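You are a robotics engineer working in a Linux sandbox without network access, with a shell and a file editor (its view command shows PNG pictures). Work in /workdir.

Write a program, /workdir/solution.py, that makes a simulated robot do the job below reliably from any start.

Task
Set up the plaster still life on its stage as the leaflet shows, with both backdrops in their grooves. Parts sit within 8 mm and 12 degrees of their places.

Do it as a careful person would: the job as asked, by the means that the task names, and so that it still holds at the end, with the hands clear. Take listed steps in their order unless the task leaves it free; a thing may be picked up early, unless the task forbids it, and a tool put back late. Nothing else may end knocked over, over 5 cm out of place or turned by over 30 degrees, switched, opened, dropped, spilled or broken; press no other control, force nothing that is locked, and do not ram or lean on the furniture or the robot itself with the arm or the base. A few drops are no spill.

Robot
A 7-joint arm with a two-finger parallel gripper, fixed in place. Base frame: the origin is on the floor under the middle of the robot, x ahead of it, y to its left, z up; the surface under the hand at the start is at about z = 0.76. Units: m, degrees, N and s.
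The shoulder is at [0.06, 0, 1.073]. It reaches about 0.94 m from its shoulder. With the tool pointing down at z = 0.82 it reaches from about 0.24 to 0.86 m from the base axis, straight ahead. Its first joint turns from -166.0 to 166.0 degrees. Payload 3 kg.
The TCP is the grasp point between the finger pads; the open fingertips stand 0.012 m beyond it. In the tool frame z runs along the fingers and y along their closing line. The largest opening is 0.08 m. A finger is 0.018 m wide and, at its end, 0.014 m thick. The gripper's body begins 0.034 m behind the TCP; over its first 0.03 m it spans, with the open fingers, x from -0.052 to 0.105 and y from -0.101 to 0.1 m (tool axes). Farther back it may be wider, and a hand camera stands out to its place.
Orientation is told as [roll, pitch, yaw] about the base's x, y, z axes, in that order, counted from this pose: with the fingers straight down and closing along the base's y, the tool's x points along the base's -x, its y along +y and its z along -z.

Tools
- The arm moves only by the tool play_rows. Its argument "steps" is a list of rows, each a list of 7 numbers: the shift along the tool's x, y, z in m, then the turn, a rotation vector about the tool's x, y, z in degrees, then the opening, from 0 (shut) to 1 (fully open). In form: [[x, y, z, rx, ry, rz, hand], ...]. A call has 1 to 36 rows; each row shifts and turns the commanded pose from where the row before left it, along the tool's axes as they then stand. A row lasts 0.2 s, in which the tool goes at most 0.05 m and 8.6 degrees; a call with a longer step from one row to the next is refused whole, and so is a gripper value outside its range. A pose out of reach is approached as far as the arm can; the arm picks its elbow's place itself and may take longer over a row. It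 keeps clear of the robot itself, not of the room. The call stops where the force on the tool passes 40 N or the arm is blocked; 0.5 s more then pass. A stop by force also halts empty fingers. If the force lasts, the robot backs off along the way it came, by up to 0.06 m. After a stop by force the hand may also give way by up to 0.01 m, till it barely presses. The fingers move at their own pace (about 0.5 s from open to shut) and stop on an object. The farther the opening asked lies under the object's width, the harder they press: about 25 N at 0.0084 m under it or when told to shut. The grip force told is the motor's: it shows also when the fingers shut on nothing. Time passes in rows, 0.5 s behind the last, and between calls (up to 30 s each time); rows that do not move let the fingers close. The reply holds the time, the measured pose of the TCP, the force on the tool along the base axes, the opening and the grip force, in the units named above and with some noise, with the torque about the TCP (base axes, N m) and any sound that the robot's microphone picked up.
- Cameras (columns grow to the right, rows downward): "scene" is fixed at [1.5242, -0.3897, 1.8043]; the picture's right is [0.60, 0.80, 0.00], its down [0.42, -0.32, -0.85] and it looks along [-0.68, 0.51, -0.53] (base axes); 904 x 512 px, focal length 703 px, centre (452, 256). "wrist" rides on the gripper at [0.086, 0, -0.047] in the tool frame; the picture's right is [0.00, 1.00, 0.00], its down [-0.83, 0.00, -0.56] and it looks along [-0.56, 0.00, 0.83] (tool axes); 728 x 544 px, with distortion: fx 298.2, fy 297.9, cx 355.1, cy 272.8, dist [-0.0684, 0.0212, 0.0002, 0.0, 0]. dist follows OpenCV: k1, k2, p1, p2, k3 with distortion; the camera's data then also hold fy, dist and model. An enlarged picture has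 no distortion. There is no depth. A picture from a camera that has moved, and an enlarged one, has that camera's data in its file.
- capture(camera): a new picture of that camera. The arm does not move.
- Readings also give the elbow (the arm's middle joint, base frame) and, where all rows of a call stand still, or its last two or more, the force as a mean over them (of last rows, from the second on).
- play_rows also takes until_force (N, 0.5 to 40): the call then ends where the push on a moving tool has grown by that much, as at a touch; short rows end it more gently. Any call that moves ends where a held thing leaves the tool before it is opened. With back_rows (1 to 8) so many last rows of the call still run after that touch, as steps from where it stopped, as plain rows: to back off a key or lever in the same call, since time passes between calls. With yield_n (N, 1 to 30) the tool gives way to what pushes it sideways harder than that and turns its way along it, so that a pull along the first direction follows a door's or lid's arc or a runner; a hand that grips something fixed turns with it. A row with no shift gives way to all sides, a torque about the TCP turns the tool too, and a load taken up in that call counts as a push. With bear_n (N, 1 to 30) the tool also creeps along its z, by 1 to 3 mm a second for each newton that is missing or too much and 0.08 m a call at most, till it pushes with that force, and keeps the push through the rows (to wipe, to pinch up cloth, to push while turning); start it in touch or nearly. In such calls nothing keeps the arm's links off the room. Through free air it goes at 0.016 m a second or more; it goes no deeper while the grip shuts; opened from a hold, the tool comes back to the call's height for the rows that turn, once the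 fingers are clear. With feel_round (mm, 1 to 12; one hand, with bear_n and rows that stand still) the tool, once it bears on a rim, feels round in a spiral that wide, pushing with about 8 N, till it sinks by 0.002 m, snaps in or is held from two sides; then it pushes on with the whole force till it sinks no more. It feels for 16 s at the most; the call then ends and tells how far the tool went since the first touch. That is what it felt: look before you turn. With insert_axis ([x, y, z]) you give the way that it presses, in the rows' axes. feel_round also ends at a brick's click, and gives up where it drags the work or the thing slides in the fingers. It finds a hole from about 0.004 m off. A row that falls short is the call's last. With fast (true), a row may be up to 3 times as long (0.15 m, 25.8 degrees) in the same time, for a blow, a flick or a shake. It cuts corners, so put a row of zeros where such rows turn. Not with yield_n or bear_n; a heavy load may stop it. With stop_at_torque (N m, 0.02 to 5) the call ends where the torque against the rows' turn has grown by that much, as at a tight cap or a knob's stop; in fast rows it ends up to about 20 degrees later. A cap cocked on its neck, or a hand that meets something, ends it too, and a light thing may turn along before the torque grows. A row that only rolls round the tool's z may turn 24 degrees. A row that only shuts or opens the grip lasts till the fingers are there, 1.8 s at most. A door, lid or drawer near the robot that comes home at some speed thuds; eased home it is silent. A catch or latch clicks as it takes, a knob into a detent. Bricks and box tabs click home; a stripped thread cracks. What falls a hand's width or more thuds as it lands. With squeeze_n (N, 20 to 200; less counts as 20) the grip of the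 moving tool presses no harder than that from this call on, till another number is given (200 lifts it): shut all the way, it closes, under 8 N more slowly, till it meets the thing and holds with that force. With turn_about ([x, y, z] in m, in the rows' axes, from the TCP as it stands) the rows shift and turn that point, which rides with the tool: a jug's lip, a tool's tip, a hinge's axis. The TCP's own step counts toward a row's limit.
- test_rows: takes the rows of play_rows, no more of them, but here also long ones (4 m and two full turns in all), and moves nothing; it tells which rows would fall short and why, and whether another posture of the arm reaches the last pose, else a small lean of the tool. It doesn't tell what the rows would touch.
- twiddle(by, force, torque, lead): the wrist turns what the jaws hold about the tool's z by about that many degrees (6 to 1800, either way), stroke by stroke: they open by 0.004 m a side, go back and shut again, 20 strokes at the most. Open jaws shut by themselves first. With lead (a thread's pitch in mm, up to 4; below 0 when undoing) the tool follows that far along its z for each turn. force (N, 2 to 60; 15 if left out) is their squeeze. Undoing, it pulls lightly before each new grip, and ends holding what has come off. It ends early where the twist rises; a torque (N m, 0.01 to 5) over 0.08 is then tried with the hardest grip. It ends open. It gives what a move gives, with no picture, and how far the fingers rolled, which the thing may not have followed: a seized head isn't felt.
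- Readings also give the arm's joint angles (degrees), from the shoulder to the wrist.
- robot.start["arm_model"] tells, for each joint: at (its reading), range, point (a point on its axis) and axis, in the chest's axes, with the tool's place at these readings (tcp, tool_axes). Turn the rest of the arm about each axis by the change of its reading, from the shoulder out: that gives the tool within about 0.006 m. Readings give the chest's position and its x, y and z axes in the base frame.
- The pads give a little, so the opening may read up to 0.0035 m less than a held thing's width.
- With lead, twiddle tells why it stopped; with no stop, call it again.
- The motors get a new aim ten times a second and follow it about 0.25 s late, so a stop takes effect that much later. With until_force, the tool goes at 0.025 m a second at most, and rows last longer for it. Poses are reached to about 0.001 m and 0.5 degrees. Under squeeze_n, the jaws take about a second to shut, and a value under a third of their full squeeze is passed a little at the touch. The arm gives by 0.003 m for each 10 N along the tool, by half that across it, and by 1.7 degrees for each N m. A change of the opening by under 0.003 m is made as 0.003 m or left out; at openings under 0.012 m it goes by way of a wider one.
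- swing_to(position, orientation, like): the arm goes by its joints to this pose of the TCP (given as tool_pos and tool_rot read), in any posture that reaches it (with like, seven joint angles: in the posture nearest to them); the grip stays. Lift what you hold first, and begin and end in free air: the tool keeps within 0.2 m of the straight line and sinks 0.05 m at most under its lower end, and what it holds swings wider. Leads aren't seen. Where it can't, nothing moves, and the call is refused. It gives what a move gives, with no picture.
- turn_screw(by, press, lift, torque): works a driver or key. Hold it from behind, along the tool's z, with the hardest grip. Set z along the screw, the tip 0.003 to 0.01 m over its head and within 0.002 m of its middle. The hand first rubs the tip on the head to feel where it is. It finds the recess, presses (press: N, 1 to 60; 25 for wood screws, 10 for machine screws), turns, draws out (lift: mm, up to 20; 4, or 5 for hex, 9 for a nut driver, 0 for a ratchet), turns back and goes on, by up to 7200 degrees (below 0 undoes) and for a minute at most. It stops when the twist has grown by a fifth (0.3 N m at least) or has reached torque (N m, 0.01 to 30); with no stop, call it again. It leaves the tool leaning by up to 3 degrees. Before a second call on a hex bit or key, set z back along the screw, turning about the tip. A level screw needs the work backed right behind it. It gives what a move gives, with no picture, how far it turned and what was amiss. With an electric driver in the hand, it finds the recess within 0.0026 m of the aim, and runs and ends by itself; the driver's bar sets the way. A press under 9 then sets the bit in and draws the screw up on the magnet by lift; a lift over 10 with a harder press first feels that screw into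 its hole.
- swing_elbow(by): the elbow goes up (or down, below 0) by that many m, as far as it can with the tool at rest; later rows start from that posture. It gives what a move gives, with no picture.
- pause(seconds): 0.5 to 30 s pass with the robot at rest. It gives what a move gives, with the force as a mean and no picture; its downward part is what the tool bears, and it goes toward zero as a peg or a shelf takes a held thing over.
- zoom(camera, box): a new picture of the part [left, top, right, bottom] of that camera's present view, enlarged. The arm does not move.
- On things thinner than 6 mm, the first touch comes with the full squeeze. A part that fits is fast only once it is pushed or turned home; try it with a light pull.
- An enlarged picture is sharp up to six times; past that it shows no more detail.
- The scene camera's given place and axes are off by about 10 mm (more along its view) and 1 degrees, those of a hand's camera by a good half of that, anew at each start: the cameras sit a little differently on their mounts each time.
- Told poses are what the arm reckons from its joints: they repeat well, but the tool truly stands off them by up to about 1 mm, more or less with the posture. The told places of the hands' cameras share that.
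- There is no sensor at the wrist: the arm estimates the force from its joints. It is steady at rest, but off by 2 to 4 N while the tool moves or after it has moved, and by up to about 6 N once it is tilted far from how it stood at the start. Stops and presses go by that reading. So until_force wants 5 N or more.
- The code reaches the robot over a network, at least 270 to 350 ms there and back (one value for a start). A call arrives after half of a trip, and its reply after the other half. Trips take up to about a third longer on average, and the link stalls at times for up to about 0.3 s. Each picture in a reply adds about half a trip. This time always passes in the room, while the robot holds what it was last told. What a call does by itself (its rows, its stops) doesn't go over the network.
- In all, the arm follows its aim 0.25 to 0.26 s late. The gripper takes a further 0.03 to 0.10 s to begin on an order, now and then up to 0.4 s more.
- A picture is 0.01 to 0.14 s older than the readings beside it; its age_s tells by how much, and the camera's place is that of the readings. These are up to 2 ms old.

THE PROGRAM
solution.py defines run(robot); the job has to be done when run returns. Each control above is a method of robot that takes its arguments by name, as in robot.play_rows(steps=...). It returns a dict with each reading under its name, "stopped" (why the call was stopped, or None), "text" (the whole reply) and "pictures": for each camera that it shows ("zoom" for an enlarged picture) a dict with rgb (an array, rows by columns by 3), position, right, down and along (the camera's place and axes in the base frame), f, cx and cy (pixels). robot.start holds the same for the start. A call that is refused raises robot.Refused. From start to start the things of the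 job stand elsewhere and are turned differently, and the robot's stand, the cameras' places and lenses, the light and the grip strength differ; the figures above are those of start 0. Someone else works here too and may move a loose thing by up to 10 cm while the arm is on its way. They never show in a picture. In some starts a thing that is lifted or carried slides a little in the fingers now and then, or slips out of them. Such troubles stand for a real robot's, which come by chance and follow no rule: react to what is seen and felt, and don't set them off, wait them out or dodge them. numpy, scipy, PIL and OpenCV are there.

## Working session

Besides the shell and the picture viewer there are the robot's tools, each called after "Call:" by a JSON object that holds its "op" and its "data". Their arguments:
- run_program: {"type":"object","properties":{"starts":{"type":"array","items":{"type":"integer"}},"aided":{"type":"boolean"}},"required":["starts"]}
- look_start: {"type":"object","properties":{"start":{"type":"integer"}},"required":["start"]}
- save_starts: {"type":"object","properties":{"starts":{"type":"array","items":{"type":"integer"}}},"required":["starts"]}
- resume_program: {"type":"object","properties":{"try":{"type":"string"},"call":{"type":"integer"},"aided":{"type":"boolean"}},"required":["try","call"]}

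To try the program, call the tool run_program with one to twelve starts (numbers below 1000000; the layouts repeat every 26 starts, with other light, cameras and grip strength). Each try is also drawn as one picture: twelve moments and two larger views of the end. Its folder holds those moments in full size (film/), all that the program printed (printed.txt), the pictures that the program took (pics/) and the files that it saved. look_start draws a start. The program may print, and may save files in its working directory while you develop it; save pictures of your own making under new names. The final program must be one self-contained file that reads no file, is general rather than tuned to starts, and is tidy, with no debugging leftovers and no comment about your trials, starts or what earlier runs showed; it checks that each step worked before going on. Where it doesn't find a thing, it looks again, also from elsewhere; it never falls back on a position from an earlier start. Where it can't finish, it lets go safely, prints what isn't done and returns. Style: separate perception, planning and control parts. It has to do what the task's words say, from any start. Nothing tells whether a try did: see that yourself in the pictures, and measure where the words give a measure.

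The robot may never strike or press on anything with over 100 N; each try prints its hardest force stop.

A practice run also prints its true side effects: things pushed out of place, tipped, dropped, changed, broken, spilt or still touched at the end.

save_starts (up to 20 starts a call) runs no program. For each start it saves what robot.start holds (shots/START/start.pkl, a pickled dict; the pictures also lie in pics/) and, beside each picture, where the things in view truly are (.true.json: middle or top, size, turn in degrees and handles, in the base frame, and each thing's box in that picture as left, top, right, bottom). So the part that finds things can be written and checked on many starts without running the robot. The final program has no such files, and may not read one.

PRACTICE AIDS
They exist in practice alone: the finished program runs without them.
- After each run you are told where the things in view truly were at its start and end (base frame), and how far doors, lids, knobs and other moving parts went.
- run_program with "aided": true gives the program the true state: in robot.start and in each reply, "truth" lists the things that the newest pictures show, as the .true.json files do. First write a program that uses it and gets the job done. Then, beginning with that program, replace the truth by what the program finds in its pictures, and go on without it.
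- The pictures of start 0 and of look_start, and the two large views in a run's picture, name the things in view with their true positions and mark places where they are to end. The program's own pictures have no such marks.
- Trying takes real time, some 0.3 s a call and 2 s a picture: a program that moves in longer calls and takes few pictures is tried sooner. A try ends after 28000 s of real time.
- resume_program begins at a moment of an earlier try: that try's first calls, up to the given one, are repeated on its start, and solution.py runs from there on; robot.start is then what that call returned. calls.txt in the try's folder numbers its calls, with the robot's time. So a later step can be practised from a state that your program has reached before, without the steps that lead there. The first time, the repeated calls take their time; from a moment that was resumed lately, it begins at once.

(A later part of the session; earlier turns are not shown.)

```bash
cd /workdir; sed -n 268,288p src/30_finding.py; cat src/50_grasps.py src/55_planner.py
```

```text
        core = view.sample(cv2.GaussianBlur(white, (0, 0), 0.007 * scale), points)
        wide = view.sample(cv2.blur(white, (int(0.1 * scale),) * 2), points)
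        seen = view.sees(points, screens)
        cores.append(np.where(seen, core, np.nan))
        contrasts.append(np.where(seen, core - wide, np.nan))
    seen = np.isfinite(cores).sum(0)
    core = np.nansum(cores, 0) / np.maximum(seen, 1)
    score = core ** 3 * np.nansum(contrasts, 0) / (seen + 1) * (solids.distance(points) > 0.012)
    score = score.reshape(len(steps), len(steps), len(heights))
    peaks = np.flatnonzero((score == ndimage.maximum_filter(score, (9, 9, 7))) & (score > 0.03))
    return points[peaks[np.argsort(-score.ravel()[peaks])]]


def leaning(tilt, count):
    """Rotations that lean the z axis by this much, toward evenly spread sides."""
    return turn(UP, np.arange(count) * 360 / count) @ turn(EY, tilt)


def spun(rotations, degrees):
    return np.concatenate([rotations @ turn(UP, d) for d in degrees])



# ======================================================================================
# Planning: grasps
# ======================================================================================

DOWN = np.diag([-1.0, 1.0, -1.0])

# A grasp is the tool's pose in the thing's frame. Its pads touch where the thing is `width` thick;
# `span` is the most room that the thing takes up between the fingers.
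Grasp = namedtuple("Grasp", "tool width span cost")

# Held this far from its end, a backdrop does not turn in the fingers when that end touches down.
BEST_LEVER = 0.042


def pinch(point, tilt, back=0.0, spin=0.0):
    """The tool closing along y on a point, from above but tilted about y, and drawn back a little."""
    return pose(turn(UP, spin) @ turn(EY, tilt) @ DOWN, point) @ pose(None, (0, 0, -back))


def cone_width(height):
    return 0.022 - 0.55 * height


def make_grasps():
    slants = [(tilt, back) for tilt in range(-70, 71, 10) for back in ((0.0, 0.005) if abs(tilt) > 30 else (0.0,))]
    grasps = {
        "cube": [Grasp(pinch((0, 0, 0), tilt, back), 0.048, 0.048, 40 * back)
                 for tilt in range(-40, 41, 10) for back in (0.002, 0.008, 0.014)],
        "tube": [Grasp(pinch((0, 0, z), tilt, back), 0.042, 0.042, cost + 200 * back)
                 for tilt, back in slants for z, cost in ((0.008, 0.0), (0.018, 0.3), (0.027, 1.2))],
        "prism": [Grasp(pinch((0, 0, z), tilt, back, spin), width, width, cost + extra + 200 * back)
                  for tilt, back in slants for z, cost in ((0.003, 0.0), (0.011, 0.3), (0.019, 1.2))
                  for spin, width, extra in ((0, 0.0416, 0.0), (90, 0.048, 1.5))],
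        "cone": [Grasp(pinch((0, 0, z), tilt, back), cone_width(z - 0.011), cone_width(z - 0.016), cost + 60 * back)
                 for tilt in range(-100, 101, 10) for z, cost in ((-0.016, 0.3), (-0.004, 0.0), (0.012, 0.6))
                 for back in ((0.0, 0.007) if abs(tilt) > 40 else (0.0,))],
        "ball": [Grasp(pinch((0, 0, 0), 0, back), 0.044, 0.044, cost) for back, cost in ((0.002, 0.0), (0.006, 1.5))],
    }
    for name, backdrop in BACKDROPS.items():
        half_x, half_y, half_z = backdrop.half
        grasps[name] = [Grasp(pinch((x, 0, half_z - depth), tilt), 2 * half_y, 0.014,
                              45 * abs(half_x - abs(x) - BEST_LEVER) + cost)
                        for x in np.linspace(-1, 1, 9) * (half_x - 0.016) for tilt in range(-50, 51, 10)
                        for depth, cost in ((0.027, 0.0), (0.018, 0.5), (0.011, 1.5))]
    return {name: sorted(each, key=lambda g: g.cost + 4 * g.tool[2, 2]) for name, each in grasps.items()}


def make_symmetries():
    """The turns that leave each thing looking the same."""
    def spins(step):
        return turn(UP, np.arange(0, 360, step))

    def with_flips(rotations):
        return np.concatenate([rotations, rotations @ turn(EX, 180)])

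    leans = [turn(EX, a) @ turn(EY, b) for a in (-20, 0, 20) for b in range(-45, 46, 15)]
    rotations = {"cube": Rotation.create_group("O").as_matrix(), "tube": with_flips(spins(10)), "cone": spins(10),
                 "ball": np.concatenate([spins(10) @ lean for lean in leans]), "prism": with_flips(spins(60)),
                 **{name: with_flips(spins(180)) for name in BACKDROPS}}
    return {name: pose(R) for name, R in rotations.items()}


GRASPS = make_grasps()
SYMMETRIES = make_symmetries()

# Let go leaning by no more than this (degrees), a part settles on its foot.
SAFE_LEAN = {"tube": 18.0, "cone": 33.0, "prism": 20.0}
LYING = {"tube": turn(EY, 90), "cone": turn(EY, 105.4), "prism": turn(EY, 90) @ turn(UP, 30)}


# ======================================================================================
# Planning: stances, transfers and pushes
# ======================================================================================

FINGER_ROOM = 0.007
RELEASE_ROOM = 0.004
LEAST_GAP = 0.0025
LEAST_SPARE = 6.0
STEEPEST_TILT = 68.0
HOVER = 0.06
EASY_COST, FAIR_COST, ANY_COST = 5.0, 9.0, 1000.0
CUBE_RUN_UPS = np.array([0.066, 0.08, 0.094])

# A backdrop is tipped so far, dipped so deep into its groove, and slid from short of its end to past it.
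TIP_ANGLE, BITE, RUN_UP, OVERRUN = 6.0, 0.006, 0.006, 0.0035

Places = namedtuple("Places", "poses costs")
Stance = namedtuple("Stance", "cost tool joints place")
Transfer = namedtuple("Transfer", "cost grasp pick target")
Push = namedtuple("Push", "cost tool joints opening end")


def only(T):
    return Places(T[None], np.zeros(1))


def way_out(T):
    """Upward, but between the open fingers."""
    y = T[..., :3, 1]
    return unit(UP - y[..., 2:] * y)


def tilt_of(T):
    return angle_between(T[..., :3, 2], -UP)


def travel(q, q_now):
    """The cost of the joints' way from where they are, if that is given."""
    return 0.0 if q_now is None else np.abs(q - q_now).sum(1) / 150


def misplacement(name, T, goal):
    """How far (m) and how much turned (degrees) a thing is from a goal, or from one that looks the same."""
    goals = goal @ SYMMETRIES[name]
    distance, angle = pose_gap(T, goals)
    if name in ("tube", "cone"):
        angle = angle_between(T[:3, 2], goals[:, :3, 2])
    return distance[0], 0.0 if name == "ball" else angle.min()


def fingertips_at(rotations, opening, point, inward, floor, top=np.inf):
    """Tool poses whose fingertips, no lower than the floor, touch at a point an upright face that ends at the top."""
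    tips = apply(pose(rotations), boxy_shape(hand_blocks(opening)[[0, FINGER_BLOCKS // 2]]).points)
    rise = floor - tips[..., 2].min(1, keepdims=True)
    depth = np.where(tips[..., 2] + rise < top, tips @ inward, -1.0)
    leading = (depth > depth.max(1, keepdims=True) - 0.001)[..., None]
    position = point - (tips * leading).sum(1) / leading.sum(1)
    return pose(rotations, np.hstack([position[:, :2], rise]))


class Planner:
    """Chooses what the arm can reach without touching anything that it shouldn't."""

    def __init__(self, kinematics, scene):
        self.kinematics, self.scene = kinematics, scene

    def supposing(self, without=()):
        """A planner for a copy of the scene, which may be changed to try things out."""
        scene = deepcopy(self.scene)
        scene.poses = {name: T for name, T in scene.poses.items() if name not in without}
        return Planner(self.kinematics, scene)

    def surroundings(self, *without):
        return self.scene.world(without), self.scene.clutter()

    # ---------------------------------------------------------------- stances

    def rate(self, T, opening, surroundings, name, at):
        """The cost (infinite if impossible) of lowering the hand to each pose, at a thing; and the joint angles."""
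        world, clutter = surroundings
        cost, q = np.full(len(T), np.inf), np.zeros((len(T), 7))
        hand = hand_shape(opening)
        k = np.flatnonzero(tilt_of(T) < STEEPEST_TILT)
        k = k[hand.clearance(T[k], world) > LEAST_GAP]
        to_thing = inverse(np.broadcast_to(at, T.shape)[k])
        way = [shifted(T[k], height * way_out(T[k])) for height in np.linspace(0, HOVER, 4)]
        own = np.min([hand.clearance(to_thing @ poses, SHAPES[name]) for poses in way], 0)
        gap = np.min([hand.clearance(poses, world) for poses in way], 0)
        k, own, gap = (values[(own > 0.0015) & (gap > LEAST_GAP)] for values in (k, own, gap))
        if not len(k):
            return cost, q
        q[k], spare = self.kinematics.solve(T[k])
        spare = np.minimum(spare, self.kinematics.solve(shifted(T[k], HOVER * UP), q[k])[1])
        gap = np.minimum(gap, arm_clearance(self.kinematics, q[k], world))
        cost[k] = (8 * ramp(gap, 0.014, 0.0) ** 2 + 6 * ramp(spare, 35, 0) ** 2 + (tilt_of(T[k]) / 40) ** 2
                   + 3 * ramp(own, RELEASE_ROOM, 0.0) + 8 * ramp(hand.clearance(T[k], clutter), 0.012, -0.005))
        cost[k[(gap < LEAST_GAP) | (spare < LEAST_SPARE)]] = np.inf
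        return cost, q

    def stance(self, name, places, grasp, room, surroundings, bound=ANY_COST, q_now=None):
        """The best pose of the tool that has this grasp on a thing at one of the places; None if none is under the bound."""
        tools = (places.poses[:, None] @ SYMMETRIES[name] @ grasp.tool).reshape(-1, 4, 4)
        at, extra = (np.repeat(values, len(SYMMETRIES[name]), 0) for values in places)
        least = np.where(tilt_of(tools) < STEEPEST_TILT, extra + (tilt_of(tools) / 40) ** 2, np.inf)
        best, best_rank, order = None, np.inf, np.argsort(least)
        for first in range(0, len(order), 150):
            k = order[first:first + 150]
            k = k[least[k] < min(bound, best_rank)]
            if not len(k):
                break
            cost, q = self.rate(tools[k], grasp.span + 2 * room, surroundings, name, at[k])
            cost += extra[k]
            rank = np.where(cost < bound, cost + travel(q, q_now), np.inf)
            i = np.argmin(rank)
            if rank[i] < best_rank:
                best, best_rank = Stance(cost[i], tools[k[i]], q[i], at[k[i]]), rank[i]
        return best

    def can_hold(self, name, places, room, bound):
        """Whether there is a grasp on a thing at one of the places that costs less than the bound."""
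        around = self.surroundings(name)
        return any(self.stance(name, places, grasp, room, around, bound) for grasp in GRASPS[name])

    # ---------------------------------------------------------------- places

    def room_at(self, name, T):
        """The gap to the other things with this one just above each of the poses."""
        others = self.scene.world((name, *BASES))
        return SHAPES[name].clearance(shifted(T, 0.02 * UP), others)

    def targets(self, name):
        """Where to set a thing down on the stage. The cube stops short: it is pushed from there."""
        goal = self.scene.goal(name)
        if name in RESTS_ON and RESTS_ON[name] in self.scene.poses:
            off = (self.scene.poses[RESTS_ON[name]] - self.scene.goal(RESTS_ON[name]))[:3, 3] * [1, 1, 0]
            goal = shifted(goal, off if name == "ball" else 0.6 * off)
        places = only(goal)
        if name == "cube":
            starts = goal @ pose(None, -CUBE_RUN_UPS[:, None] * EY)
            places = Places(starts, 30 * (CUBE_RUN_UPS - CUBE_RUN_UPS[0]) + [self.cube_push(T, goal).cost for T in starts])
        taken = np.minimum(self.room_at(name, places.poses), self.room_at(name, goal[None])) < 0.002
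        return Places(places.poses, np.where(taken, np.inf, places.costs))

    def free_spots(self, name):
        """A few roomy points on the cast board, or failing that on the table near it, and their costs."""
        board = self.scene.poses["board"]
        local = grid(np.linspace(-0.12, 0.12, 9), np.linspace(-0.055, 0.045, 5), [0])
        on_board = apply(board, local[np.linalg.norm(local - BOARD_POCKET, axis=1) > 0.045])
        cells = TABLE_CELLS[self.scene.bare & (np.linalg.norm(TABLE_CELLS - board[:3, 3], axis=1) < 0.3)]
        cells = cells[(self.scene.table_margin(cells) > 0.06) & (self.scene.solids([name])[1:].distance(cells) > 0.05)]
        spots = np.vstack([on_board, cells])
        room = self.scene.screens([name]).distance(spots + 0.03 * UP)
        costs = (3 * ramp(room, 0.12, 0.04) + 3.0 * (spots[:, 2] < BOARD_TOP - 0.005)
                 + 3 * ramp(STAGE.moved(self.scene.poses["stage"]).distance(spots), 0.14, 0.05))
        chosen = []
        for k in np.argsort(costs + np.linalg.norm(spots - board[:3, 3], axis=1)):
            if room[k] > 0.045 and len(chosen) < 4 and all(np.linalg.norm(spots[k] - spots[j]) > 0.07 for j in chosen):
                chosen.append(k)
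        return spots[chosen], costs[chosen]

    def laid_out(self, name, attitudes, attitude_costs):
        """The places of a part in each of the attitudes at each of the free spots."""
        spots, costs = self.free_spots(name)
        heights = -(VERTICES[name] @ attitudes[:, 2].T).min(0)
        poses = pose(attitudes[None], spots[:, None] + heights[:, None] * UP)
        return Places(poses.reshape(-1, 4, 4), np.add.outer(costs, attitude_costs).ravel())

    def rests(self, name):
        """Where a thing can stand for the time being."""
        board = self.scene.poses["board"]
        if name in BACKDROPS:
            slot = self.scene.slots(name)[1][None]
            return Places(slot, np.where(self.room_at(name, slot) > 0.002, 0.0, np.inf))
        attitudes = board[:3, :3] @ turn(UP, {"cube": [0, 30, 60], "prism": [0, 30]}.get(name, [0]))
        costs = np.zeros(len(attitudes))
        for share in (0.4, 0.7, 1.0) if name in SAFE_LEAN else ():
            attitudes = np.concatenate([attitudes, leaning(share * SAFE_LEAN[name], 12)])
            costs = np.append(costs, [0.5 + 3 * share ** 2] * 12)
        places = self.laid_out(name, attitudes, costs)
        pocket = pose(None, apply(board, BOARD_POCKET + 0.019 * UP))[None]
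        if name == "ball" and self.room_at(name, pocket)[0] > 0.015:
            return Places(np.concatenate([pocket, places.poses]), np.append(0.0, places.costs + 4))
        return places

    def lying_rests(self, name):
        """Where a part can lie, best across the arm's reach, to be stood up from there."""
        headings = np.arange(0, 360, 45)
        outward = self.kinematics.outward(self.scene.poses["board"][:3, 3])
        return self.laid_out(name, turn(UP, headings) @ LYING[name], 3 * np.abs(turn(UP, headings)[:, :, 0] @ outward))

    # ---------------------------------------------------------------- transfers

    def transfer(self, name, targets, q_now=None):
        """The best way to take a thing to one of the targets, or None."""
        source, around = self.scene.poses[name], self.surroundings(name)
        if self.room_at(name, source[None])[0] < -0.005 or not np.isfinite(targets.costs).any():
            return None
        best, bound = None, ANY_COST
        for grasp in GRASPS[name]:
            left = bound - grasp.cost
            pick = self.stance(name, only(source), grasp, FINGER_ROOM, around, left - targets.costs.min(), q_now)
            place = pick and self.stance(name, targets, grasp, RELEASE_ROOM, around, left - pick.cost)
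            if place:
                bound = grasp.cost + pick.cost + place.cost
                best = Transfer(bound, grasp, pick, place.place)
        return best

    def is_lying(self, name):
        return name in LYING and misplacement(name, self.scene.poses[name], np.eye(4))[1] > 40

    def way_aside(self, name, q_now=None):
        """The best transfer of a thing to a rest, upright if it can be; or None."""
        return (self.transfer(name, self.rests(name), q_now)
                or (self.transfer(name, self.lying_rests(name), q_now) if self.is_lying(name) else None))

    def way_to_stage(self, name, q_now=None):
        """The best transfer of a thing to the stage, or to a rest where it can be gripped anew for that; or None."""
        targets = self.targets(name)
        direct = self.transfer(name, targets, q_now)
        if name in BACKDROPS or (direct and (direct.cost < FAIR_COST or not self.is_lying(name))):
            return direct
        if not direct and not self.can_hold(name, targets, RELEASE_ROOM, ANY_COST):
            return None
        return (self.transfer(name, self.rests(name), q_now) or direct) if direct else self.way_aside(name, q_now)

    def hindrance(self, name, way):
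        """A thing that has to be put aside so that the way, a method of the planner, finds a transfer; or None."""
        poses = self.scene.poses
        ends = np.array([poses[name][:3, 3], self.scene.goal(name)[:3, 3]])
        gaps = {other: SHAPES[other].blocks.moved(poses[other]).distance(ends).min()
                for other in PLACES if other != name and other in poses}
        near = [other for other in gaps if gaps[other] < 0.16]
        near.sort(key=lambda other: (self.scene.is_over("stage", poses[other]), other in BACKDROPS, gaps[other]))
        for count, other in enumerate(near, 1):
            if way(self.supposing(without=near[:count]), name):
                return other
        return None

    def stranded_by(self, name, names):
        """One of the named parts that the hand can take now, but hardly once this thing is in its place; or None."""
        then = self.supposing()
        then.scene.poses[name] = self.scene.goal(name)
        for other in names:
            if other in PARTS and other != name and self.scene.knows(other):
                source = only(self.scene.poses[other])
                if (pose_gap(source.poses[0], then.scene.poses[name])[0] < 0.22
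                        and not then.can_hold(other, source, FINGER_ROOM, FAIR_COST)
                        and self.can_hold(other, source, FINGER_ROOM, FAIR_COST)):
                    return other
        return None

    def lead_in(self, slot, tool, q):
        """For the held backdrop, seated with the tool at this pose: the best end to lead with, as a direction
        along the groove, and the tool's pose with the backdrop tipped up on that end's corner."""
        name, held, grasp = self.scene.held
        body, things = hand_shape(grasp.span) + SHAPES[name].moved(held), self.scene.world(BASES)
        half_width, _, half_height = BACKDROPS[name].half
        choices = []
        for along in (slot[:3, 0], -slot[:3, 0]):
            corner = slot[:3, 3] + half_width * along - half_height * UP
            tipped = turned_about(tool, corner, turn(np.cross(UP, along), TIP_ANGLE))
            ends = shifted(tipped, np.outer([-RUN_UP, OVERRUN], along) + 0.02 * UP)
            gap, spare = body.clearance(ends, things).min(), self.kinematics.solve(ends, q)[1].min()
            lever = (corner - tool[:3, 3]) @ along
            choices.append((4 * ramp(gap, 0.008, -0.008) + ramp(spare, 20, -20) + lever / 0.05, along, tipped))
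        return min(choices, key=lambda choice: choice[0])[1:]

    # ---------------------------------------------------------------- pushes

    def push(self, name, T, touches, way, opening, standoff, q_now=None):
        """The best of the touching poses from which to push a thing at T along the way."""
        around = self.surroundings(name)
        starts, ends = shifted(touches, -standoff * unit(way)), shifted(touches, way)
        cost, q = self.rate(starts, opening, around, name, T)
        cost += self.rate(ends, opening, around, name, shifted(T, way + standoff * unit(way)))[0]
        k = np.argmin(cost + travel(q, q_now))
        return Push(cost[k] / 2, starts[k], q[k], opening, ends[k])

    def cube_push(self, T, goal, q_now=None):
        """Pushing the cube to the goal by its front, with the flat back of an open finger."""
        normal = goal[:3, 1]
        way = (goal[:3, 3] - T[:3, 3]) * [1, 1, 0]
        tilts = goal[:3, :3] @ turn(EY, np.arange(-40, 41, 10))
        rotations = np.concatenate([tilts @ DOWN, tilts @ DOWN @ turn(UP, 180)])
        touches = fingertips_at(rotations, FULL_OPENING, T[:3, 3] - 0.024 * normal, normal, STAGE_TOP + 0.034)
        return self.push("cube", T, touches, way, FULL_OPENING, 0.007, q_now)

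    def can_set(self, names, bound):
        """Whether the arm can set these things on the stage, one after the other, each for less than the bound."""
        trial = self.supposing()
        for name in names:
            if not trial.can_hold(name, trial.targets(name), RELEASE_ROOM, bound):
                return False
            trial.scene.poses[name] = trial.scene.goal(name)
        return True

    def stage_wish(self, names, allowance):
        """The shift toward the robot that the stage needs for these things to be set on it; None if it needs none.

        Within the allowance it is shifted for ease, beyond it only as far as it must be."""
        stage = self.scene.poses["stage"]
        inward = -self.kinematics.outward(stage[:3, 3])
        trial = self.supposing(without=["board", *names])
        trial.scene.bare[:] = True
        for nearer in np.append(0, np.arange(0.022, 0.15, 0.011)):
            trial.scene.move_base("stage", shifted(stage, nearer * inward))
            if trial.can_set(names, EASY_COST if nearer + 0.011 <= allowance else ANY_COST):
                return nearer * inward if nearer else None
        return None

    def stage_push(self, wish):
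        """A push on the stage's side, through its middle, that shifts it as near to the wish as can be."""
        stage = self.scene.poses["stage"]
        inward = -self.kinematics.outward(stage[:3, 3])
        world, clutter = self.surroundings("stage", *self.scene.riders("stage"))
        others = Shape(world.blocks[1:], np.vstack([world.points, clutter.points]))
        least_gap = min(0.004, SHAPES["stage"].clearance(stage[None], others)[0] - 0.001)
        leans = turn(np.cross(UP, inward), np.arange(0, 61, 15))
        rotations = np.concatenate([lean @ turn(UP, np.arange(0, 360, 20)) @ DOWN for lean in leans])
        best = Push(np.inf, None, None, 0.0, None)
        for side, slant in grid(np.arange(4) * 90, [-22, -11, 0, 11, 22]):
            normal, direction = (stage[:3, :3] @ turn(UP, side + angle) @ EX for angle in (0, slant))
            if direction @ inward < 0.3:
                continue
            lengths = np.linspace(1, 0.3, 5) * min(0.05, np.linalg.norm(wish), 0.9 * (wish @ inward) / (direction @ inward))
            ends = shifted(stage, lengths[:, None] * direction)
            fine = ((SHAPES["stage"].clearance(ends, others) > least_gap)
                    & (self.scene.table_margin(ends[:, :3, 3]) > 0.07))
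            if fine.any():
                way = lengths[fine][0] * direction
                point = stage[:3, 3] - direction * STAGE.halves[0, int(side) // 90 % 2] / (direction @ normal)
                touches = fingertips_at(rotations, 0.0, point + 0.003 * direction, normal, TABLE + 0.006, STAGE_TOP - 0.002)
                push = self.push("stage", stage, touches, way, 0.0, 0.014)
                cost = push.cost + 200 * (np.linalg.norm(wish - way) - way @ inward)
                best = push._replace(cost=cost) if cost < best.cost else best
        return best
```

```bash
cd /workdir; cat src/57_routes.py src/60_arm.py
```

```text
# ======================================================================================
# Planning: viewpoints and routes
# ======================================================================================

CRUISE_FLOOR = TABLE + 0.1
VIEWING_FLOOR = TABLE + 0.15
CRUISE_GAP = 0.018
SAG = 0.025

Sights = namedtuple("Sights", "directions costs")
Load = namedtuple("Load", "body held")


class Navigator:
    """Finds places to look from, and free ways for the hand with what it holds."""

    def __init__(self, kinematics, scene):
        self.kinematics, self.scene = kinematics, scene

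    def load(self, opening):
        hand, held = hand_shape(opening), self.scene.held
        thing = SHAPES[held.name].moved(held.pose) if held else None
        return Load(hand + thing if held else hand, thing)

    def sights_about(self, target, out, side):
        """A line of sight that leans outward and sideways from straight down; or, if need be, more outward."""
        outward, more = self.kinematics.outward(target), np.array([0.0, 0.3, 0.7])
        wanted = unit(out * outward + side * np.cross(UP, outward) - UP)
        return Sights(unit(wanted + more[:, None] * outward), 600 * more)

    def open_sights(self, points, distance, screens, earlier, normal=None):
        """Lines of sight that show the points, best unlike the earlier ones and not along a face with this normal."""
        target = points.mean(0)
        directions = unit(np.vstack([ring(0.25, -1, 6), ring(0.5, -1, 12), ring(0.85, -1, 12)]))
        costs = np.array([1500 * screens.crossed(target - distance * d, points).mean() for d in directions])
        costs += 100 * ramp(directions[:, 2], -0.85, -0.75) + 100 * ramp(directions @ self.kinematics.outward(target), 0.1, -0.5)
        for age, direction in enumerate(earlier[::-1]):
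            costs += 900 / (1 + age) * ramp(angle_between(directions, direction), 48, 10) ** 2
        if normal is not None:
            costs += 900 * ramp(np.abs(directions @ normal), 0.55, 0.1)
        return Sights(directions, costs)

    def viewpoint(self, camera, target, sights, distance, q_now, load, roll=None):
        """A stance whose camera looks at the target along one of the sights, or None."""
        k, farther, pitch, spin = grid(np.argsort(sights.costs)[:14], [0, 0.06, 0.14], [0, -14], np.arange(0, 360, 15)).T
        sight = sights.directions[k.astype(int)]
        axes = turn(sight, spin) @ axes_from_z(sight, [0.6, 0.8, 0]) @ turn(EX, pitch)
        T = pose(axes, target - (distance + farther)[:, None] * sight) @ inverse(camera.mount)
        cost = sights.costs[k.astype(int)] + 1500 * farther - pitch
        fine = (tilt_of(T) < STEEPEST_TILT) & (apply(T, load.body.blocks.corners())[..., 2].min(1) > VIEWING_FLOOR)
        if not fine.any():
            return None
        T, cost = T[fine], cost[fine]
        q, spare = self.kinematics.solve(T)
        cost += np.abs(q - q_now) @ [1, 1, 1, 1, 1, 1, 0.5] + (0 if roll is None else 3 * np.abs(q[:, 6] - roll))
        order, world = np.argsort(cost), self.scene.world()
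        order = order[spare[order] > 12]
        for k in np.array_split(order, len(order) // 60 + 1):
            k = k[(load.body.clearance(T[k], world) > 0.025) & (arm_clearance(self.kinematics, q[k], world) > 0.02)]
            if len(k):
                return Stance(cost[k[0]], T[k[0]], q[k[0]], None)
        return None

    def route(self, start, q_start, goal, q_goal, load):
        """The legs (up, across, down) of a free way between two poses, or None.

        It leaves room for a held thing to sag in the fingers."""
        world = self.scene.world()

        def gaps(path):
            gap = load.body.clearance(path, world)
            return np.minimum(gap, load.held.clearance(shifted(path, -SAG * UP), world)) if load.held else gap

        share = np.linspace(0, 1, 40)[:, None]
        joints = q_start + share * (q_goal - q_start)
        rotations = self.kinematics.forward(joints)[0][:, :3, :3]
        choices = grid(np.arange(0, 0.26, 0.02), [0, 0.04, 0.1, -0.04], [0, 0.3, 0.7], [0, 1, 2])
        choices = choices[np.argsort(np.abs(choices) @ [1, 0.7, 0.08, 0.01])]
        if pose_gap(start, goal)[1] < 20 and np.linalg.norm(goal[:2, 3] - start[:2, 3]) < 0.03:
            rotations = Slerp([0, 1], Rotation.from_matrix([start[:3, :3], goal[:3, :3]]))(share[:, 0]).as_matrix()
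            choices = np.vstack([[-1, 0, 0, 0], choices])
        direct = pose(rotations, (1 - share) * start[:3, 3] + share * goal[:3, 3])
        direct[0], direct[-1] = start, goal
        outward = self.kinematics.outward(direct[:, :3, 3])
        lowest = apply(direct, load.body.points)[..., 2].min(1, keepdims=True)
        profiles = (1.0, ramp(share, 1.0, 0.6), ramp(share, 0.0, 0.4))
        end_gaps = gaps(direct[[0, -1]]) - 0.003
        end_spare = min(0.0, self.kinematics.solve(direct[[0, -1]], joints[[0, -1]])[1].min() - 3)
        for extra, bow, pull, profile in choices:
            lift = np.maximum(CRUISE_FLOOR + extra - lowest, 0) * profiles[int(profile)]
            across = shifted(direct, lift * UP - outward * (bow * np.sin(np.pi * share) + pull * lift))
            legs = [between(start, across[0], 0.01, 5), across, between(across[-1], goal, 0.01, 5)]
            path = np.concatenate(legs)
            from_ends = np.linalg.norm((path[:, None, :3, 3] - direct[[0, -1], :3, 3]) * [1, 1, 0], axis=2)
            least = np.minimum((end_gaps + 0.25 * from_ends).min(1), CRUISE_GAP)
            if any(np.any(gaps(path[::stride]) < least[::stride]) for stride in (9, 1)):
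                continue
            guess = np.concatenate([[q_start] * len(legs[0]), joints, [q_goal] * len(legs[2])])
            q, spare = self.kinematics.solve(path, guess)
            if spare.min() >= end_spare and arm_clearance(self.kinematics, q, world).min() > 0:
                return legs
        return None


# ======================================================================================
# Control: the arm
# ======================================================================================

ROWS_PER_CALL = 36
BRISK, STEADY, SLOW, CREEP = 0.036, 0.02, 0.008, 0.0012
DEGREES_PER_METRE = 220.0
GUARD_FORCE, TOUCH_FORCE = 11.0, 6.0


class Setback(Exception):
    """A step did not go as planned."""


class NoView(Setback):
    """The camera can't be brought to see a place."""


class Impasse(Exception):
    """The job can't be finished."""


def tool_pose(reply):
    return pose(Rotation.from_euler("xyz", reply["tool_rot"], degrees=True).as_matrix() @ DOWN, reply["tool_pos"])


def paced(start, path, step):
    """Poses along the path, one for each row, that speed up to the step and slow down again."""
    path = np.concatenate([start[None], np.reshape(path, (-1, 4, 4))])
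    distance, angle = pose_gap(path[:-1], path[1:])
    along = np.concatenate([[0], np.cumsum(np.maximum(distance, angle / DEGREES_PER_METRE) + 1e-9)])
    n = int(np.ceil(along[-1] / step)) + 2 * (along[-1] > SLOW)
    speeds = np.minimum(np.minimum(np.arange(1, n + 1), np.arange(n, 0, -1)), 2)
    marks = np.minimum(np.cumsum(speeds) / speeds.sum() * along[-1], along[-1])
    return pose(Slerp(along, Rotation.from_matrix(path[:, :3, :3]))(marks).as_matrix(),
                np.stack([np.interp(marks, along, p) for p in path[:, :3, 3].T], 1))


class Arm:
    """Moves the tool through poses in the base frame, and keeps the latest readings."""

    def __init__(self, robot):
        self.robot = robot
        self.hand = 1.0
        self._note(robot.start)

    def _note(self, reply):
        self.reply = reply
        self.tool, self.joints = tool_pose(reply), np.array(reply["joint angles"], float)
        self.opening, self.force = reply["finger_gap"], np.array(reply["ft_force"], float)

    def play(self, poses, **options):
        """One row for each pose; gives the reason if the arm was stopped on the way."""
        steps = inverse(np.concatenate([self.tool[None], poses[:-1]])) @ poses
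        turns = Rotation.from_matrix(steps[:, :3, :3]).as_rotvec(degrees=True)
        rows = np.column_stack([steps[:, :3, 3], turns, np.full(len(steps), self.hand)]).tolist()
        for first in range(0, len(rows), ROWS_PER_CALL):
            try:
                self._note(self.robot.play_rows(steps=rows[first:first + ROWS_PER_CALL], **options))
            except self.robot.Refused as refusal:
                return str(refusal)
            if self.reply["stopped"]:
                return self.reply["stopped"]
        return None

    def follow(self, legs, step, **options):
        """Goes along the legs of a way, with one step or one for each leg; gives the reason if it was stopped."""
        poses = [self.tool[None]]
        for leg, leg_step in zip(legs, np.resize(step, len(legs))):
            poses.append(paced(poses[-1][-1], leg, leg_step))
        return self.play(np.concatenate(poses[1:]), **options)

    def move(self, legs, step, **options):
        """Goes along a way that should be free."""
        stopped = self.follow(legs, step, **options)
        if stopped:
            raise Setback(f"the arm was stopped: {stopped}")

    def settle(self, T, distance=0.0006, angle=0.15):
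        """Goes the last bit to a pose, till the readings agree with it."""
        for _ in range(2):
            if np.all(np.array(pose_gap(self.tool, T)) < [distance, angle]):
                return
            self.play(np.concatenate([paced(self.tool, T, SLOW), [T, T]]))

    def set_opening(self, opening):
        hand = float(np.clip(opening / FULL_OPENING, 0, 1))
        if hand != self.hand:
            self.hand = hand
            self.play(np.array([self.tool] * 3))

    def loosen(self, opening, T):
        """Opens the fingers while going to a pose close by."""
        self.hand = opening / FULL_OPENING
        self.play(np.concatenate([self.tool[None], paced(self.tool, T, 0.004), [T, T]]), until_force=2 * GUARD_FORCE)

    def lower(self, level, beyond):
        """Goes straight down, slowly near the level, till something is touched or it is that far below the level.

        Tells whether something was touched."""
        for _ in range(2):
            here = self.tool[2, 3]
            legs = [shifted(self.tool, (min(z, here) - here) * UP) for z in (level + 0.008, level - beyond)]
            touched = self.follow(legs, [2 * CREEP, CREEP], until_force=TOUCH_FORCE)
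            if not touched or self.tool[2, 3] < level + 0.004:
                break
        return bool(touched)


class Eyes:
    """Takes pictures with the hand camera."""

    def __init__(self, robot, arm):
        self.robot, self.arm = robot, arm
        self.camera = Camera(robot.start["pictures"]["wrist"], arm.tool)

    def wide(self):
        picture = self.robot.capture(camera="wrist")["pictures"]["wrist"]
        return View(picture, self.camera, self.arm.tool, self.arm.opening)

    def close(self, points, border=0.01):
        """An enlarged picture that takes in the points, as far as they are in view."""
        camera = self.camera
        local = apply(inverse(self.arm.tool @ camera.mount @ camera.error), points)
        depth = np.maximum(local[:, 2:], 0.01)
        pixels, margin = camera.centre + camera.f * local[:, :2] / depth, camera.f * border / depth
        low = np.clip((pixels - margin).min(0), 0, camera.size)
        high = np.clip((pixels + margin).max(0), 0, camera.size)
        size = camera.size * np.clip(((high - low) / camera.size).max(), 1 / 5, 0.99)
        corner = np.clip((low + high - size) / 2, 0, camera.size - size)
        box = [int(value) for value in (*corner, *(corner + size))]
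        picture = self.robot.zoom(camera="wrist", box=box)["pictures"]["zoom"]
        return View(picture, camera, self.arm.tool, self.arm.opening)


class Mover:
    """Takes the hand, and what it holds, along free routes."""

    def __init__(self, arm, navigator):
        self.arm, self.navigator, self.scene = arm, navigator, navigator.scene

    def _try_to_go(self, goal, q_near, stop_above=False):
        q_goal = self.navigator.kinematics.solve(goal, q_near)[0][0]
        legs = self.navigator.route(self.arm.tool, self.arm.joints, goal, q_goal, self.navigator.load(self.arm.opening))
        if legs is not None:
            self.arm.move(legs[:2] if stop_above else legs, [STEADY, STEADY if self.scene.held else BRISK, STEADY])
        return legs is not None

    def go(self, stance, height, stop_above=False):
        """Goes to a height above a stance, or only to where the way down to it begins."""
        if not self._try_to_go(shifted(stance.tool, height * way_out(stance.tool)), stance.joints, stop_above):
            raise Setback("there is no free route")

    def face(self, camera, target, sights, distance, roll=None):
        """Brings the camera to look at the target; tells whether that could be done."""
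        load = self.navigator.load(self.arm.opening)
        stance = self.navigator.viewpoint(camera, target, sights, distance, self.arm.joints, load, roll)
        return stance is not None and self._try_to_go(stance.tool, stance.joints)

    def slide(self, T, step=SLOW):
        """Goes straight to a pose near the things, and gives up if it meets anything."""
        self.arm.move([between(self.arm.tool, T, 0.01, 5)], step, until_force=GUARD_FORCE)

    def rise(self, height):
        self.arm.follow([shifted(self.arm.tool, height * way_out(self.arm.tool))], SLOW)
```

```bash
cd /workdir; cat src/70_lookout.py
```

```text
# ======================================================================================
# Looking about: keeps the scene up to date
# ======================================================================================

# The support that a fit must have for the thing to count as seen.
SUPPORT = {"stage": 0.34, "board": 0.33, "leaflet": 0.22, **dict.fromkeys(BACKDROPS, 0.35), **dict.fromkeys(PARTS, 0.43)}
STAGED_SUPPORT = {"cube": 0.3, "cone": 0.31, "tube": 0.4, "ball": 0.42, "prism": 0.42}

# How the camera leans (outward, sideways), how far off it is and how the wrist is turned.
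CALIBRATION_VIEWS = ((0.9, 0.0, 0.45, 0), (0.55, 0.45, 0.36, 70), (0.5, -0.45, 0.36, -80),
                     (0.1, 0.0, 0.3, -170), (0.3, 0.4, 0.3, -120))


class Lookout:
    """Moves the camera about, and puts what it finds into the scene."""

    def __init__(self, eyes, mover):
        self.eyes, self.mover, self.camera = eyes, mover, eyes.camera
        self.navigator, self.scene = mover.navigator, mover.scene

    def points_of(self, name):
        points = SHAPES[name].points
        return apply(self.scene.poses[name], points[::len(points) // 40])

    def screens(self, *without):
        screens, held = self.scene.screens(without), self.scene.held
        return screens + SCREENS[held.name].moved(self.mover.arm.tool @ held.pose) if held else screens

    # ---------------------------------------------------------------- taking pictures

    def views_of(self, points, count, distance, border, earlier, without=(), normal=None):
        """Enlarged pictures of the points, from sides unlike the earlier lines of sight; those are added to."""
        views, target = [], points.mean(0)
        for _ in range(count):
            sights = self.navigator.open_sights(points, distance, self.scene.screens(without), earlier, normal)
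            if self.mover.face(self.camera, target, sights, distance):
                views.append(self.eyes.close(points, border))
                earlier.append(unit(target - views[-1].eye))
        if not views:
            raise NoView("there is no place to look from")
        return views

    def views_round(self, centre, radius, count, earlier):
        """Pictures of the table round a point."""
        points = np.append(centre[:2], BOARD_TOP) + np.vstack([ring(radius, 0.02, 12), ring(radius / 2, 0.02, 8)])
        views = self.views_of(points, count, 0.22 + 0.8 * radius, 0.0, earlier)
        self.note_table(views)
        return views

    def overviews(self, azimuths):
        """Wide pictures from high up, toward each of these sides in turn."""
        for azimuth in azimuths:
            target = 0.62 * turn(UP, azimuth) @ EX + TABLE * UP
            if self.mover.face(self.camera, target, self.navigator.sights_about(target, 0.25, 0), 0.66, roll=0):
                yield self.eyes.wide()

    def note_table(self, views):
        for view in views:
            near = np.linalg.norm(TABLE_CELLS - view.eye, axis=1) < 1.0
            self.scene.bare[near] |= shows_cloth(view, TABLE_CELLS[near])
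        self.scene.bare |= self.scene.solids()[1:].distance(TABLE_CELLS) < 0.002

    # ---------------------------------------------------------------- the first look

    def survey(self):
        """Finds the stage, the leaflet, the cast board and the things on it, and calibrates the camera."""
        views = []
        for view in self.overviews((75, 30, 52, 0, -45, 120, -95, 160)):
            views.append(view)
            if len(views) > 1 and self.find_layout(views):
                break
        else:
            raise Impasse("the stage, the cast board and the leaflet were not all found")
        self.calibrate()
        self.scene.put("leaflet", find_leaflet(views)[0])
        self.scene.move_base("board", find_base("board", BACKDROPS, views)[0])
        self.note_table(views)
        self.look_round(self.scene.poses["board"][:3, 3], 0.3, 4)

    def find_layout(self, views):
        """Whether the views, of a camera not yet calibrated, show the stage, the leaflet and the cast board."""
        gauge_colours(self.camera, views[0])
        stage, _ = find_base("stage", (), views)
        support = max(best_fit(OUTLINES["stage"], stage @ jolts(0.01), [view], COARSE[1:], FREE[[0, 1, 2, 5]])[1]
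                      for view in views)
        trace("overview stage", support)
        if support < SUPPORT["stage"]:
            return False
        gauge_colours_on_stage(self.camera, stage, views)
        (leaflet, leaflet_support), (board, board_support) = find_leaflet(views), find_base("board", BACKDROPS, views)
        trace("overview", leaflet_support, board_support)
        if leaflet_support < SUPPORT["leaflet"] or board_support < SUPPORT["board"] / 3:
            return False
        self.scene.poses.update(stage=stage, leaflet=leaflet, board=board)
        self.scene.poses.update({name: self.scene.slots(name)[1] for name in BACKDROPS})
        return True

    def calibrate(self):
        for _ in range(3):
            stage, views = self.scene.poses["stage"], []
            for out, side, distance, roll in CALIBRATION_VIEWS:
                sights = self.navigator.sights_about(stage[:3, 3], out, side)
                if self.mover.face(self.camera, stage[:3, 3], sights, distance, roll):
                    views.append(self.eyes.close(self.points_of("stage"), 0.02))
            stage, support = calibrate(self.camera, stage, views)
            trace("calibration", support, len(views), self.camera.error[:3, 3] * 1000)
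            if support > 0.55:
                self.scene.put("stage", stage)
                gauge_colours_on_stage(self.camera, stage, views)
                self.note_table(views)
                return
            self.camera.error = np.eye(4)
            self.scene.put("stage", find_base("stage", (), list(self.overviews((70, 45, 20))), near=stage)[0])
        raise Impasse("the camera could not be calibrated")

    # ---------------------------------------------------------------- following the things

    def plate_screens(self, name):
        """What may hide a backdrop's edges: its foot may be down in a groove."""
        return sum((BASES[base].moved(self.scene.poses[base]) for base in BASES), self.screens(name))

    def fit_loose(self, name, guesses, views):
        stage, solids = self.scene.poses["stage"], self.scene.solids([name])
        return fit_loose_backdrop(name, guesses, stage, views, self.screens(name), solids)

    def fit(self, name, views):
        """The pose of a thing that should be near where it was, and its support as a share of what it needs."""
        T, screens, needed = self.scene.poses[name], self.screens(name), SUPPORT[name]
        if name in BASES:
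            T, support = follow_base(name, T, views, screens)
        elif name in BACKDROPS and self.scene.slot_of(name) is not None:
            T, support = fit_in_slot(name, self.scene.slot_of(name), views, self.plate_screens(name))
        elif name in BACKDROPS:
            T, support = self.fit_loose(name, T @ jolts(0.006), views)
        elif self.scene.staged(name) is not None:
            T, support = follow_staged_part(name, self.scene.staged(name), views, screens)
            needed = STAGED_SUPPORT[name]
        else:
            freedom = FREE if len(views) > 1 else ON_LEVEL
            T, support = follow_part(name, T, views, screens, self.scene.solids([name]), freedom)
        return T, support / needed

    def follow(self, name, views, least=1.0):
        """Measures a thing anew; tells whether it is there, and else puts its place in doubt."""
        T, share = self.fit(name, views)
        old = self.scene.poses[name]
        trace("follow", name, len(views), share, (T - old)[:3, 3] * 1000, misplacement(name, T, old)[1] if name in PLACES else pose_gap(T, old)[1])
        if share < least:
            self.scene.doubted.add(name)
        elif name in BASES:
            self.scene.move_base(name, T)
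        else:
            self.scene.put(name, T)
        return self.scene.knows(name)

    def shows(self, name, views, least):
        return name in self.scene.poses and shown(name, self.scene.poses[name], views, self.screens(name)) > least

    def views_needed(self, name):
        """How many views' worth of its edges it takes to measure a thing."""
        if name in BACKDROPS:
            return 1.5
        bears = any(below == name and self.scene.knows(above) and self.scene.staged(above) is not None
                    for above, below in RESTS_ON.items())
        return 0.7 if bears else 1.2

    def review(self, views, names, bases=tuple(BASES)):
        """Measures the stage, the cast board and the named things, if the views show them; gives those borne out."""
        for base in bases:
            if self.shows(base, views, 0.9) and not self.follow(base, views):
                self.search_base(base)
        return [name for name in names if self.shows(name, views, self.views_needed(name)) and self.follow(name, views)]

    def confirm(self, name):
        """Checks a thing from where the hand is, and if in doubt from elsewhere; tells whether it is where it was.

        If so, the hand ends where it began."""
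        before, arm = self.scene.poses[name], self.mover.arm
        views, here = [self.eyes.close(self.points_of(name), 0.02)], Stance(0.0, arm.tool, arm.joints, None)
        least_shown, least_share = (0.3, 1.0) if name in BASES else (0.6, 0.75)
        if not self.shows(name, views, least_shown) or self.follow(name, views, least_share):
            return True
        (self.search_base if name in BASES else self.examine)(name)
        if pose_gap(before, self.scene.poses[name])[0] > 0.004:
            return False
        self.mover.go(here, 0.0)
        return True

    def examine(self, name):
        """Measures a backdrop or a part from close by, and looks for it if it isn't where it was."""
        earlier = []
        for _ in range(4):
            if name not in self.scene.poses or (name in BACKDROPS and name in self.scene.doubted):
                self.hunt(name)
            T = self.scene.poses[name]
            distance, normal = (0.36, T[:3, 1]) if name in BACKDROPS else (0.27, None)
            views = self.views_of(self.points_of(name), 2, distance, 0.07, earlier, [name], normal)
            neighbours = [other for other in PARTS
                          if other != name and self.scene.knows(other) and self.scene.staged(other) is None]
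            if name in self.review(views, [name] + neighbours):
                return
            if name in PARTS:
                self.search_parts(views, T[:3, 3], 0.12, 3)
            if not self.scene.knows(name):
                self.hunt(name)
        raise Setback(f"the {name} could not be made out")

    # ---------------------------------------------------------------- searching

    def search_base(self, base):
        """Looks for the stage or the cast board round where it was, then all over."""
        old = self.scene.poses[base]
        riders = self.scene.riders(base)
        for attempt in range(3):
            views = self.views_round(old[:3, 3], 0.26, 2 + attempt, []) if attempt < 2 else list(self.overviews((75, 40, 5)))
            standing = [name for name in riders if name in BACKDROPS]
            T, support = find_base(base, standing, views, self.screens(*riders), near=old)
            trace("search", base, support, (T - old)[:2, 3] * 1000)
            if support > 0.7 * SUPPORT[base]:
                self.scene.move_base(base, T)
                self.follow(base, views, 0.0)
                return
        raise Impasse(f"the {base} was not found")

    def search_parts(self, views, centre, radius, extra_spots):
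        """Finds in the views the parts whose places are not known."""
        held = self.scene.held.name if self.scene.held else None
        missing = {name for name in PARTS if not self.scene.knows(name) and name != held}
        if not missing:
            return
        spots = plaster_spots(views, centre, radius, self.screens(), self.scene.solids())
        for spot in spots[self.scene.table_margin(spots) > -0.02][:len(missing) + extra_spots]:
            if missing and self.scene.screens(["leaflet"]).distance(spot) > 0.005:
                name, T, support = identify_part(spot, views, self.screens(), self.scene.solids())
                trace("spot", name, support, T[:3, 3])
                if support > SUPPORT[name] + (0 if name in missing else 0.12) and name != held:
                    self.scene.put(name, T)
                    missing.discard(name)

    def search_backdrop(self, name, views, centre, radius):
        """Looks for a backdrop in both of its grooves, and then wherever it may have fallen."""
        screens = self.plate_screens(name)
        fits = [fit_in_slot(name, slot, views, screens) for slot in self.scene.slots(name)
                if shown(name, slot, views, screens) > 1.0]
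        guesses = loose_backdrop_guesses(name, views, centre, radius, screens)
        guesses = guesses[self.scene.table_margin(guesses[:, :3, 3]) > 0][:50]
        if len(guesses):
            T, support = self.fit_loose(name, guesses, views)
            fits.append((T, 0.8 * support))
        T, support = max(fits, key=lambda fit: fit[1], default=(None, 0.0))
        trace("loose", name, [round(f[1], 2) for f in fits], T is not None and (T[:3, 3], angle_between(T[:3, 1], UP)))
        if support > SUPPORT[name]:
            self.scene.put(name, T)

    def look_round(self, centre, radius, count, earlier=None):
        """Checks all that is round a point, and finds what is missing there."""
        views = self.views_round(centre, radius, count, [] if earlier is None else earlier)
        self.review(views, BACKDROPS)
        for name in self.scene.doubted & set(BACKDROPS):
            self.search_backdrop(name, views, centre, radius)
        self.review(views, PARTS, bases=())
        self.search_parts(views, centre, 1.2 * radius, 8)

    def look_back(self, point):
        """After a setback with the hand at this point: checks the stage or the cast board, whichever is nearer."""
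        base = min(BASES, key=lambda base: np.linalg.norm(self.scene.poses[base][:3, 3] - point))
        self.mover.arm.set_opening(FULL_OPENING)
        with suppress(NoView):
            self.look_round(self.scene.poses[base][:3, 3], 0.25, 3)

    def hunt(self, name):
        """Looks for a thing round where it was, then round the board, the stage and the leaflet."""
        board, stage, leaflet = (self.scene.poses[thing][:3, 3] for thing in ("board", "stage", "leaflet"))
        areas = [(self.scene.poses[name][:3, 3], 0.17 if name in PARTS else 0.24)] if name in self.scene.poses else []
        areas += [(stage, 0.23), (board, 0.26), ((board + stage) / 2, 0.18), (leaflet, 0.24),
                  (1.5 * board - 0.5 * stage, 0.18), (1.7 * stage - 0.7 * board, 0.26)]
        earlier = [[] for _ in areas]
        for k in list(range(len(areas))) * 2:
            with suppress(NoView):
                self.look_round(*areas[k], 3, earlier[k])
            if self.scene.knows(name):
                return
        raise Impasse(f"the {name} was not found")

    def inspect(self):
        """Looks over the whole stage, and closely at whatever that doesn't bear out."""
        points = np.vstack([self.points_of(name) for name in PARTS])
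        views = self.views_of(points, 3, 0.36, 0.09, [], PARTS)
        borne_out = self.review(views, PLACES)
        for name in PLACES:
            if name not in borne_out:
                self.examine(name)
```

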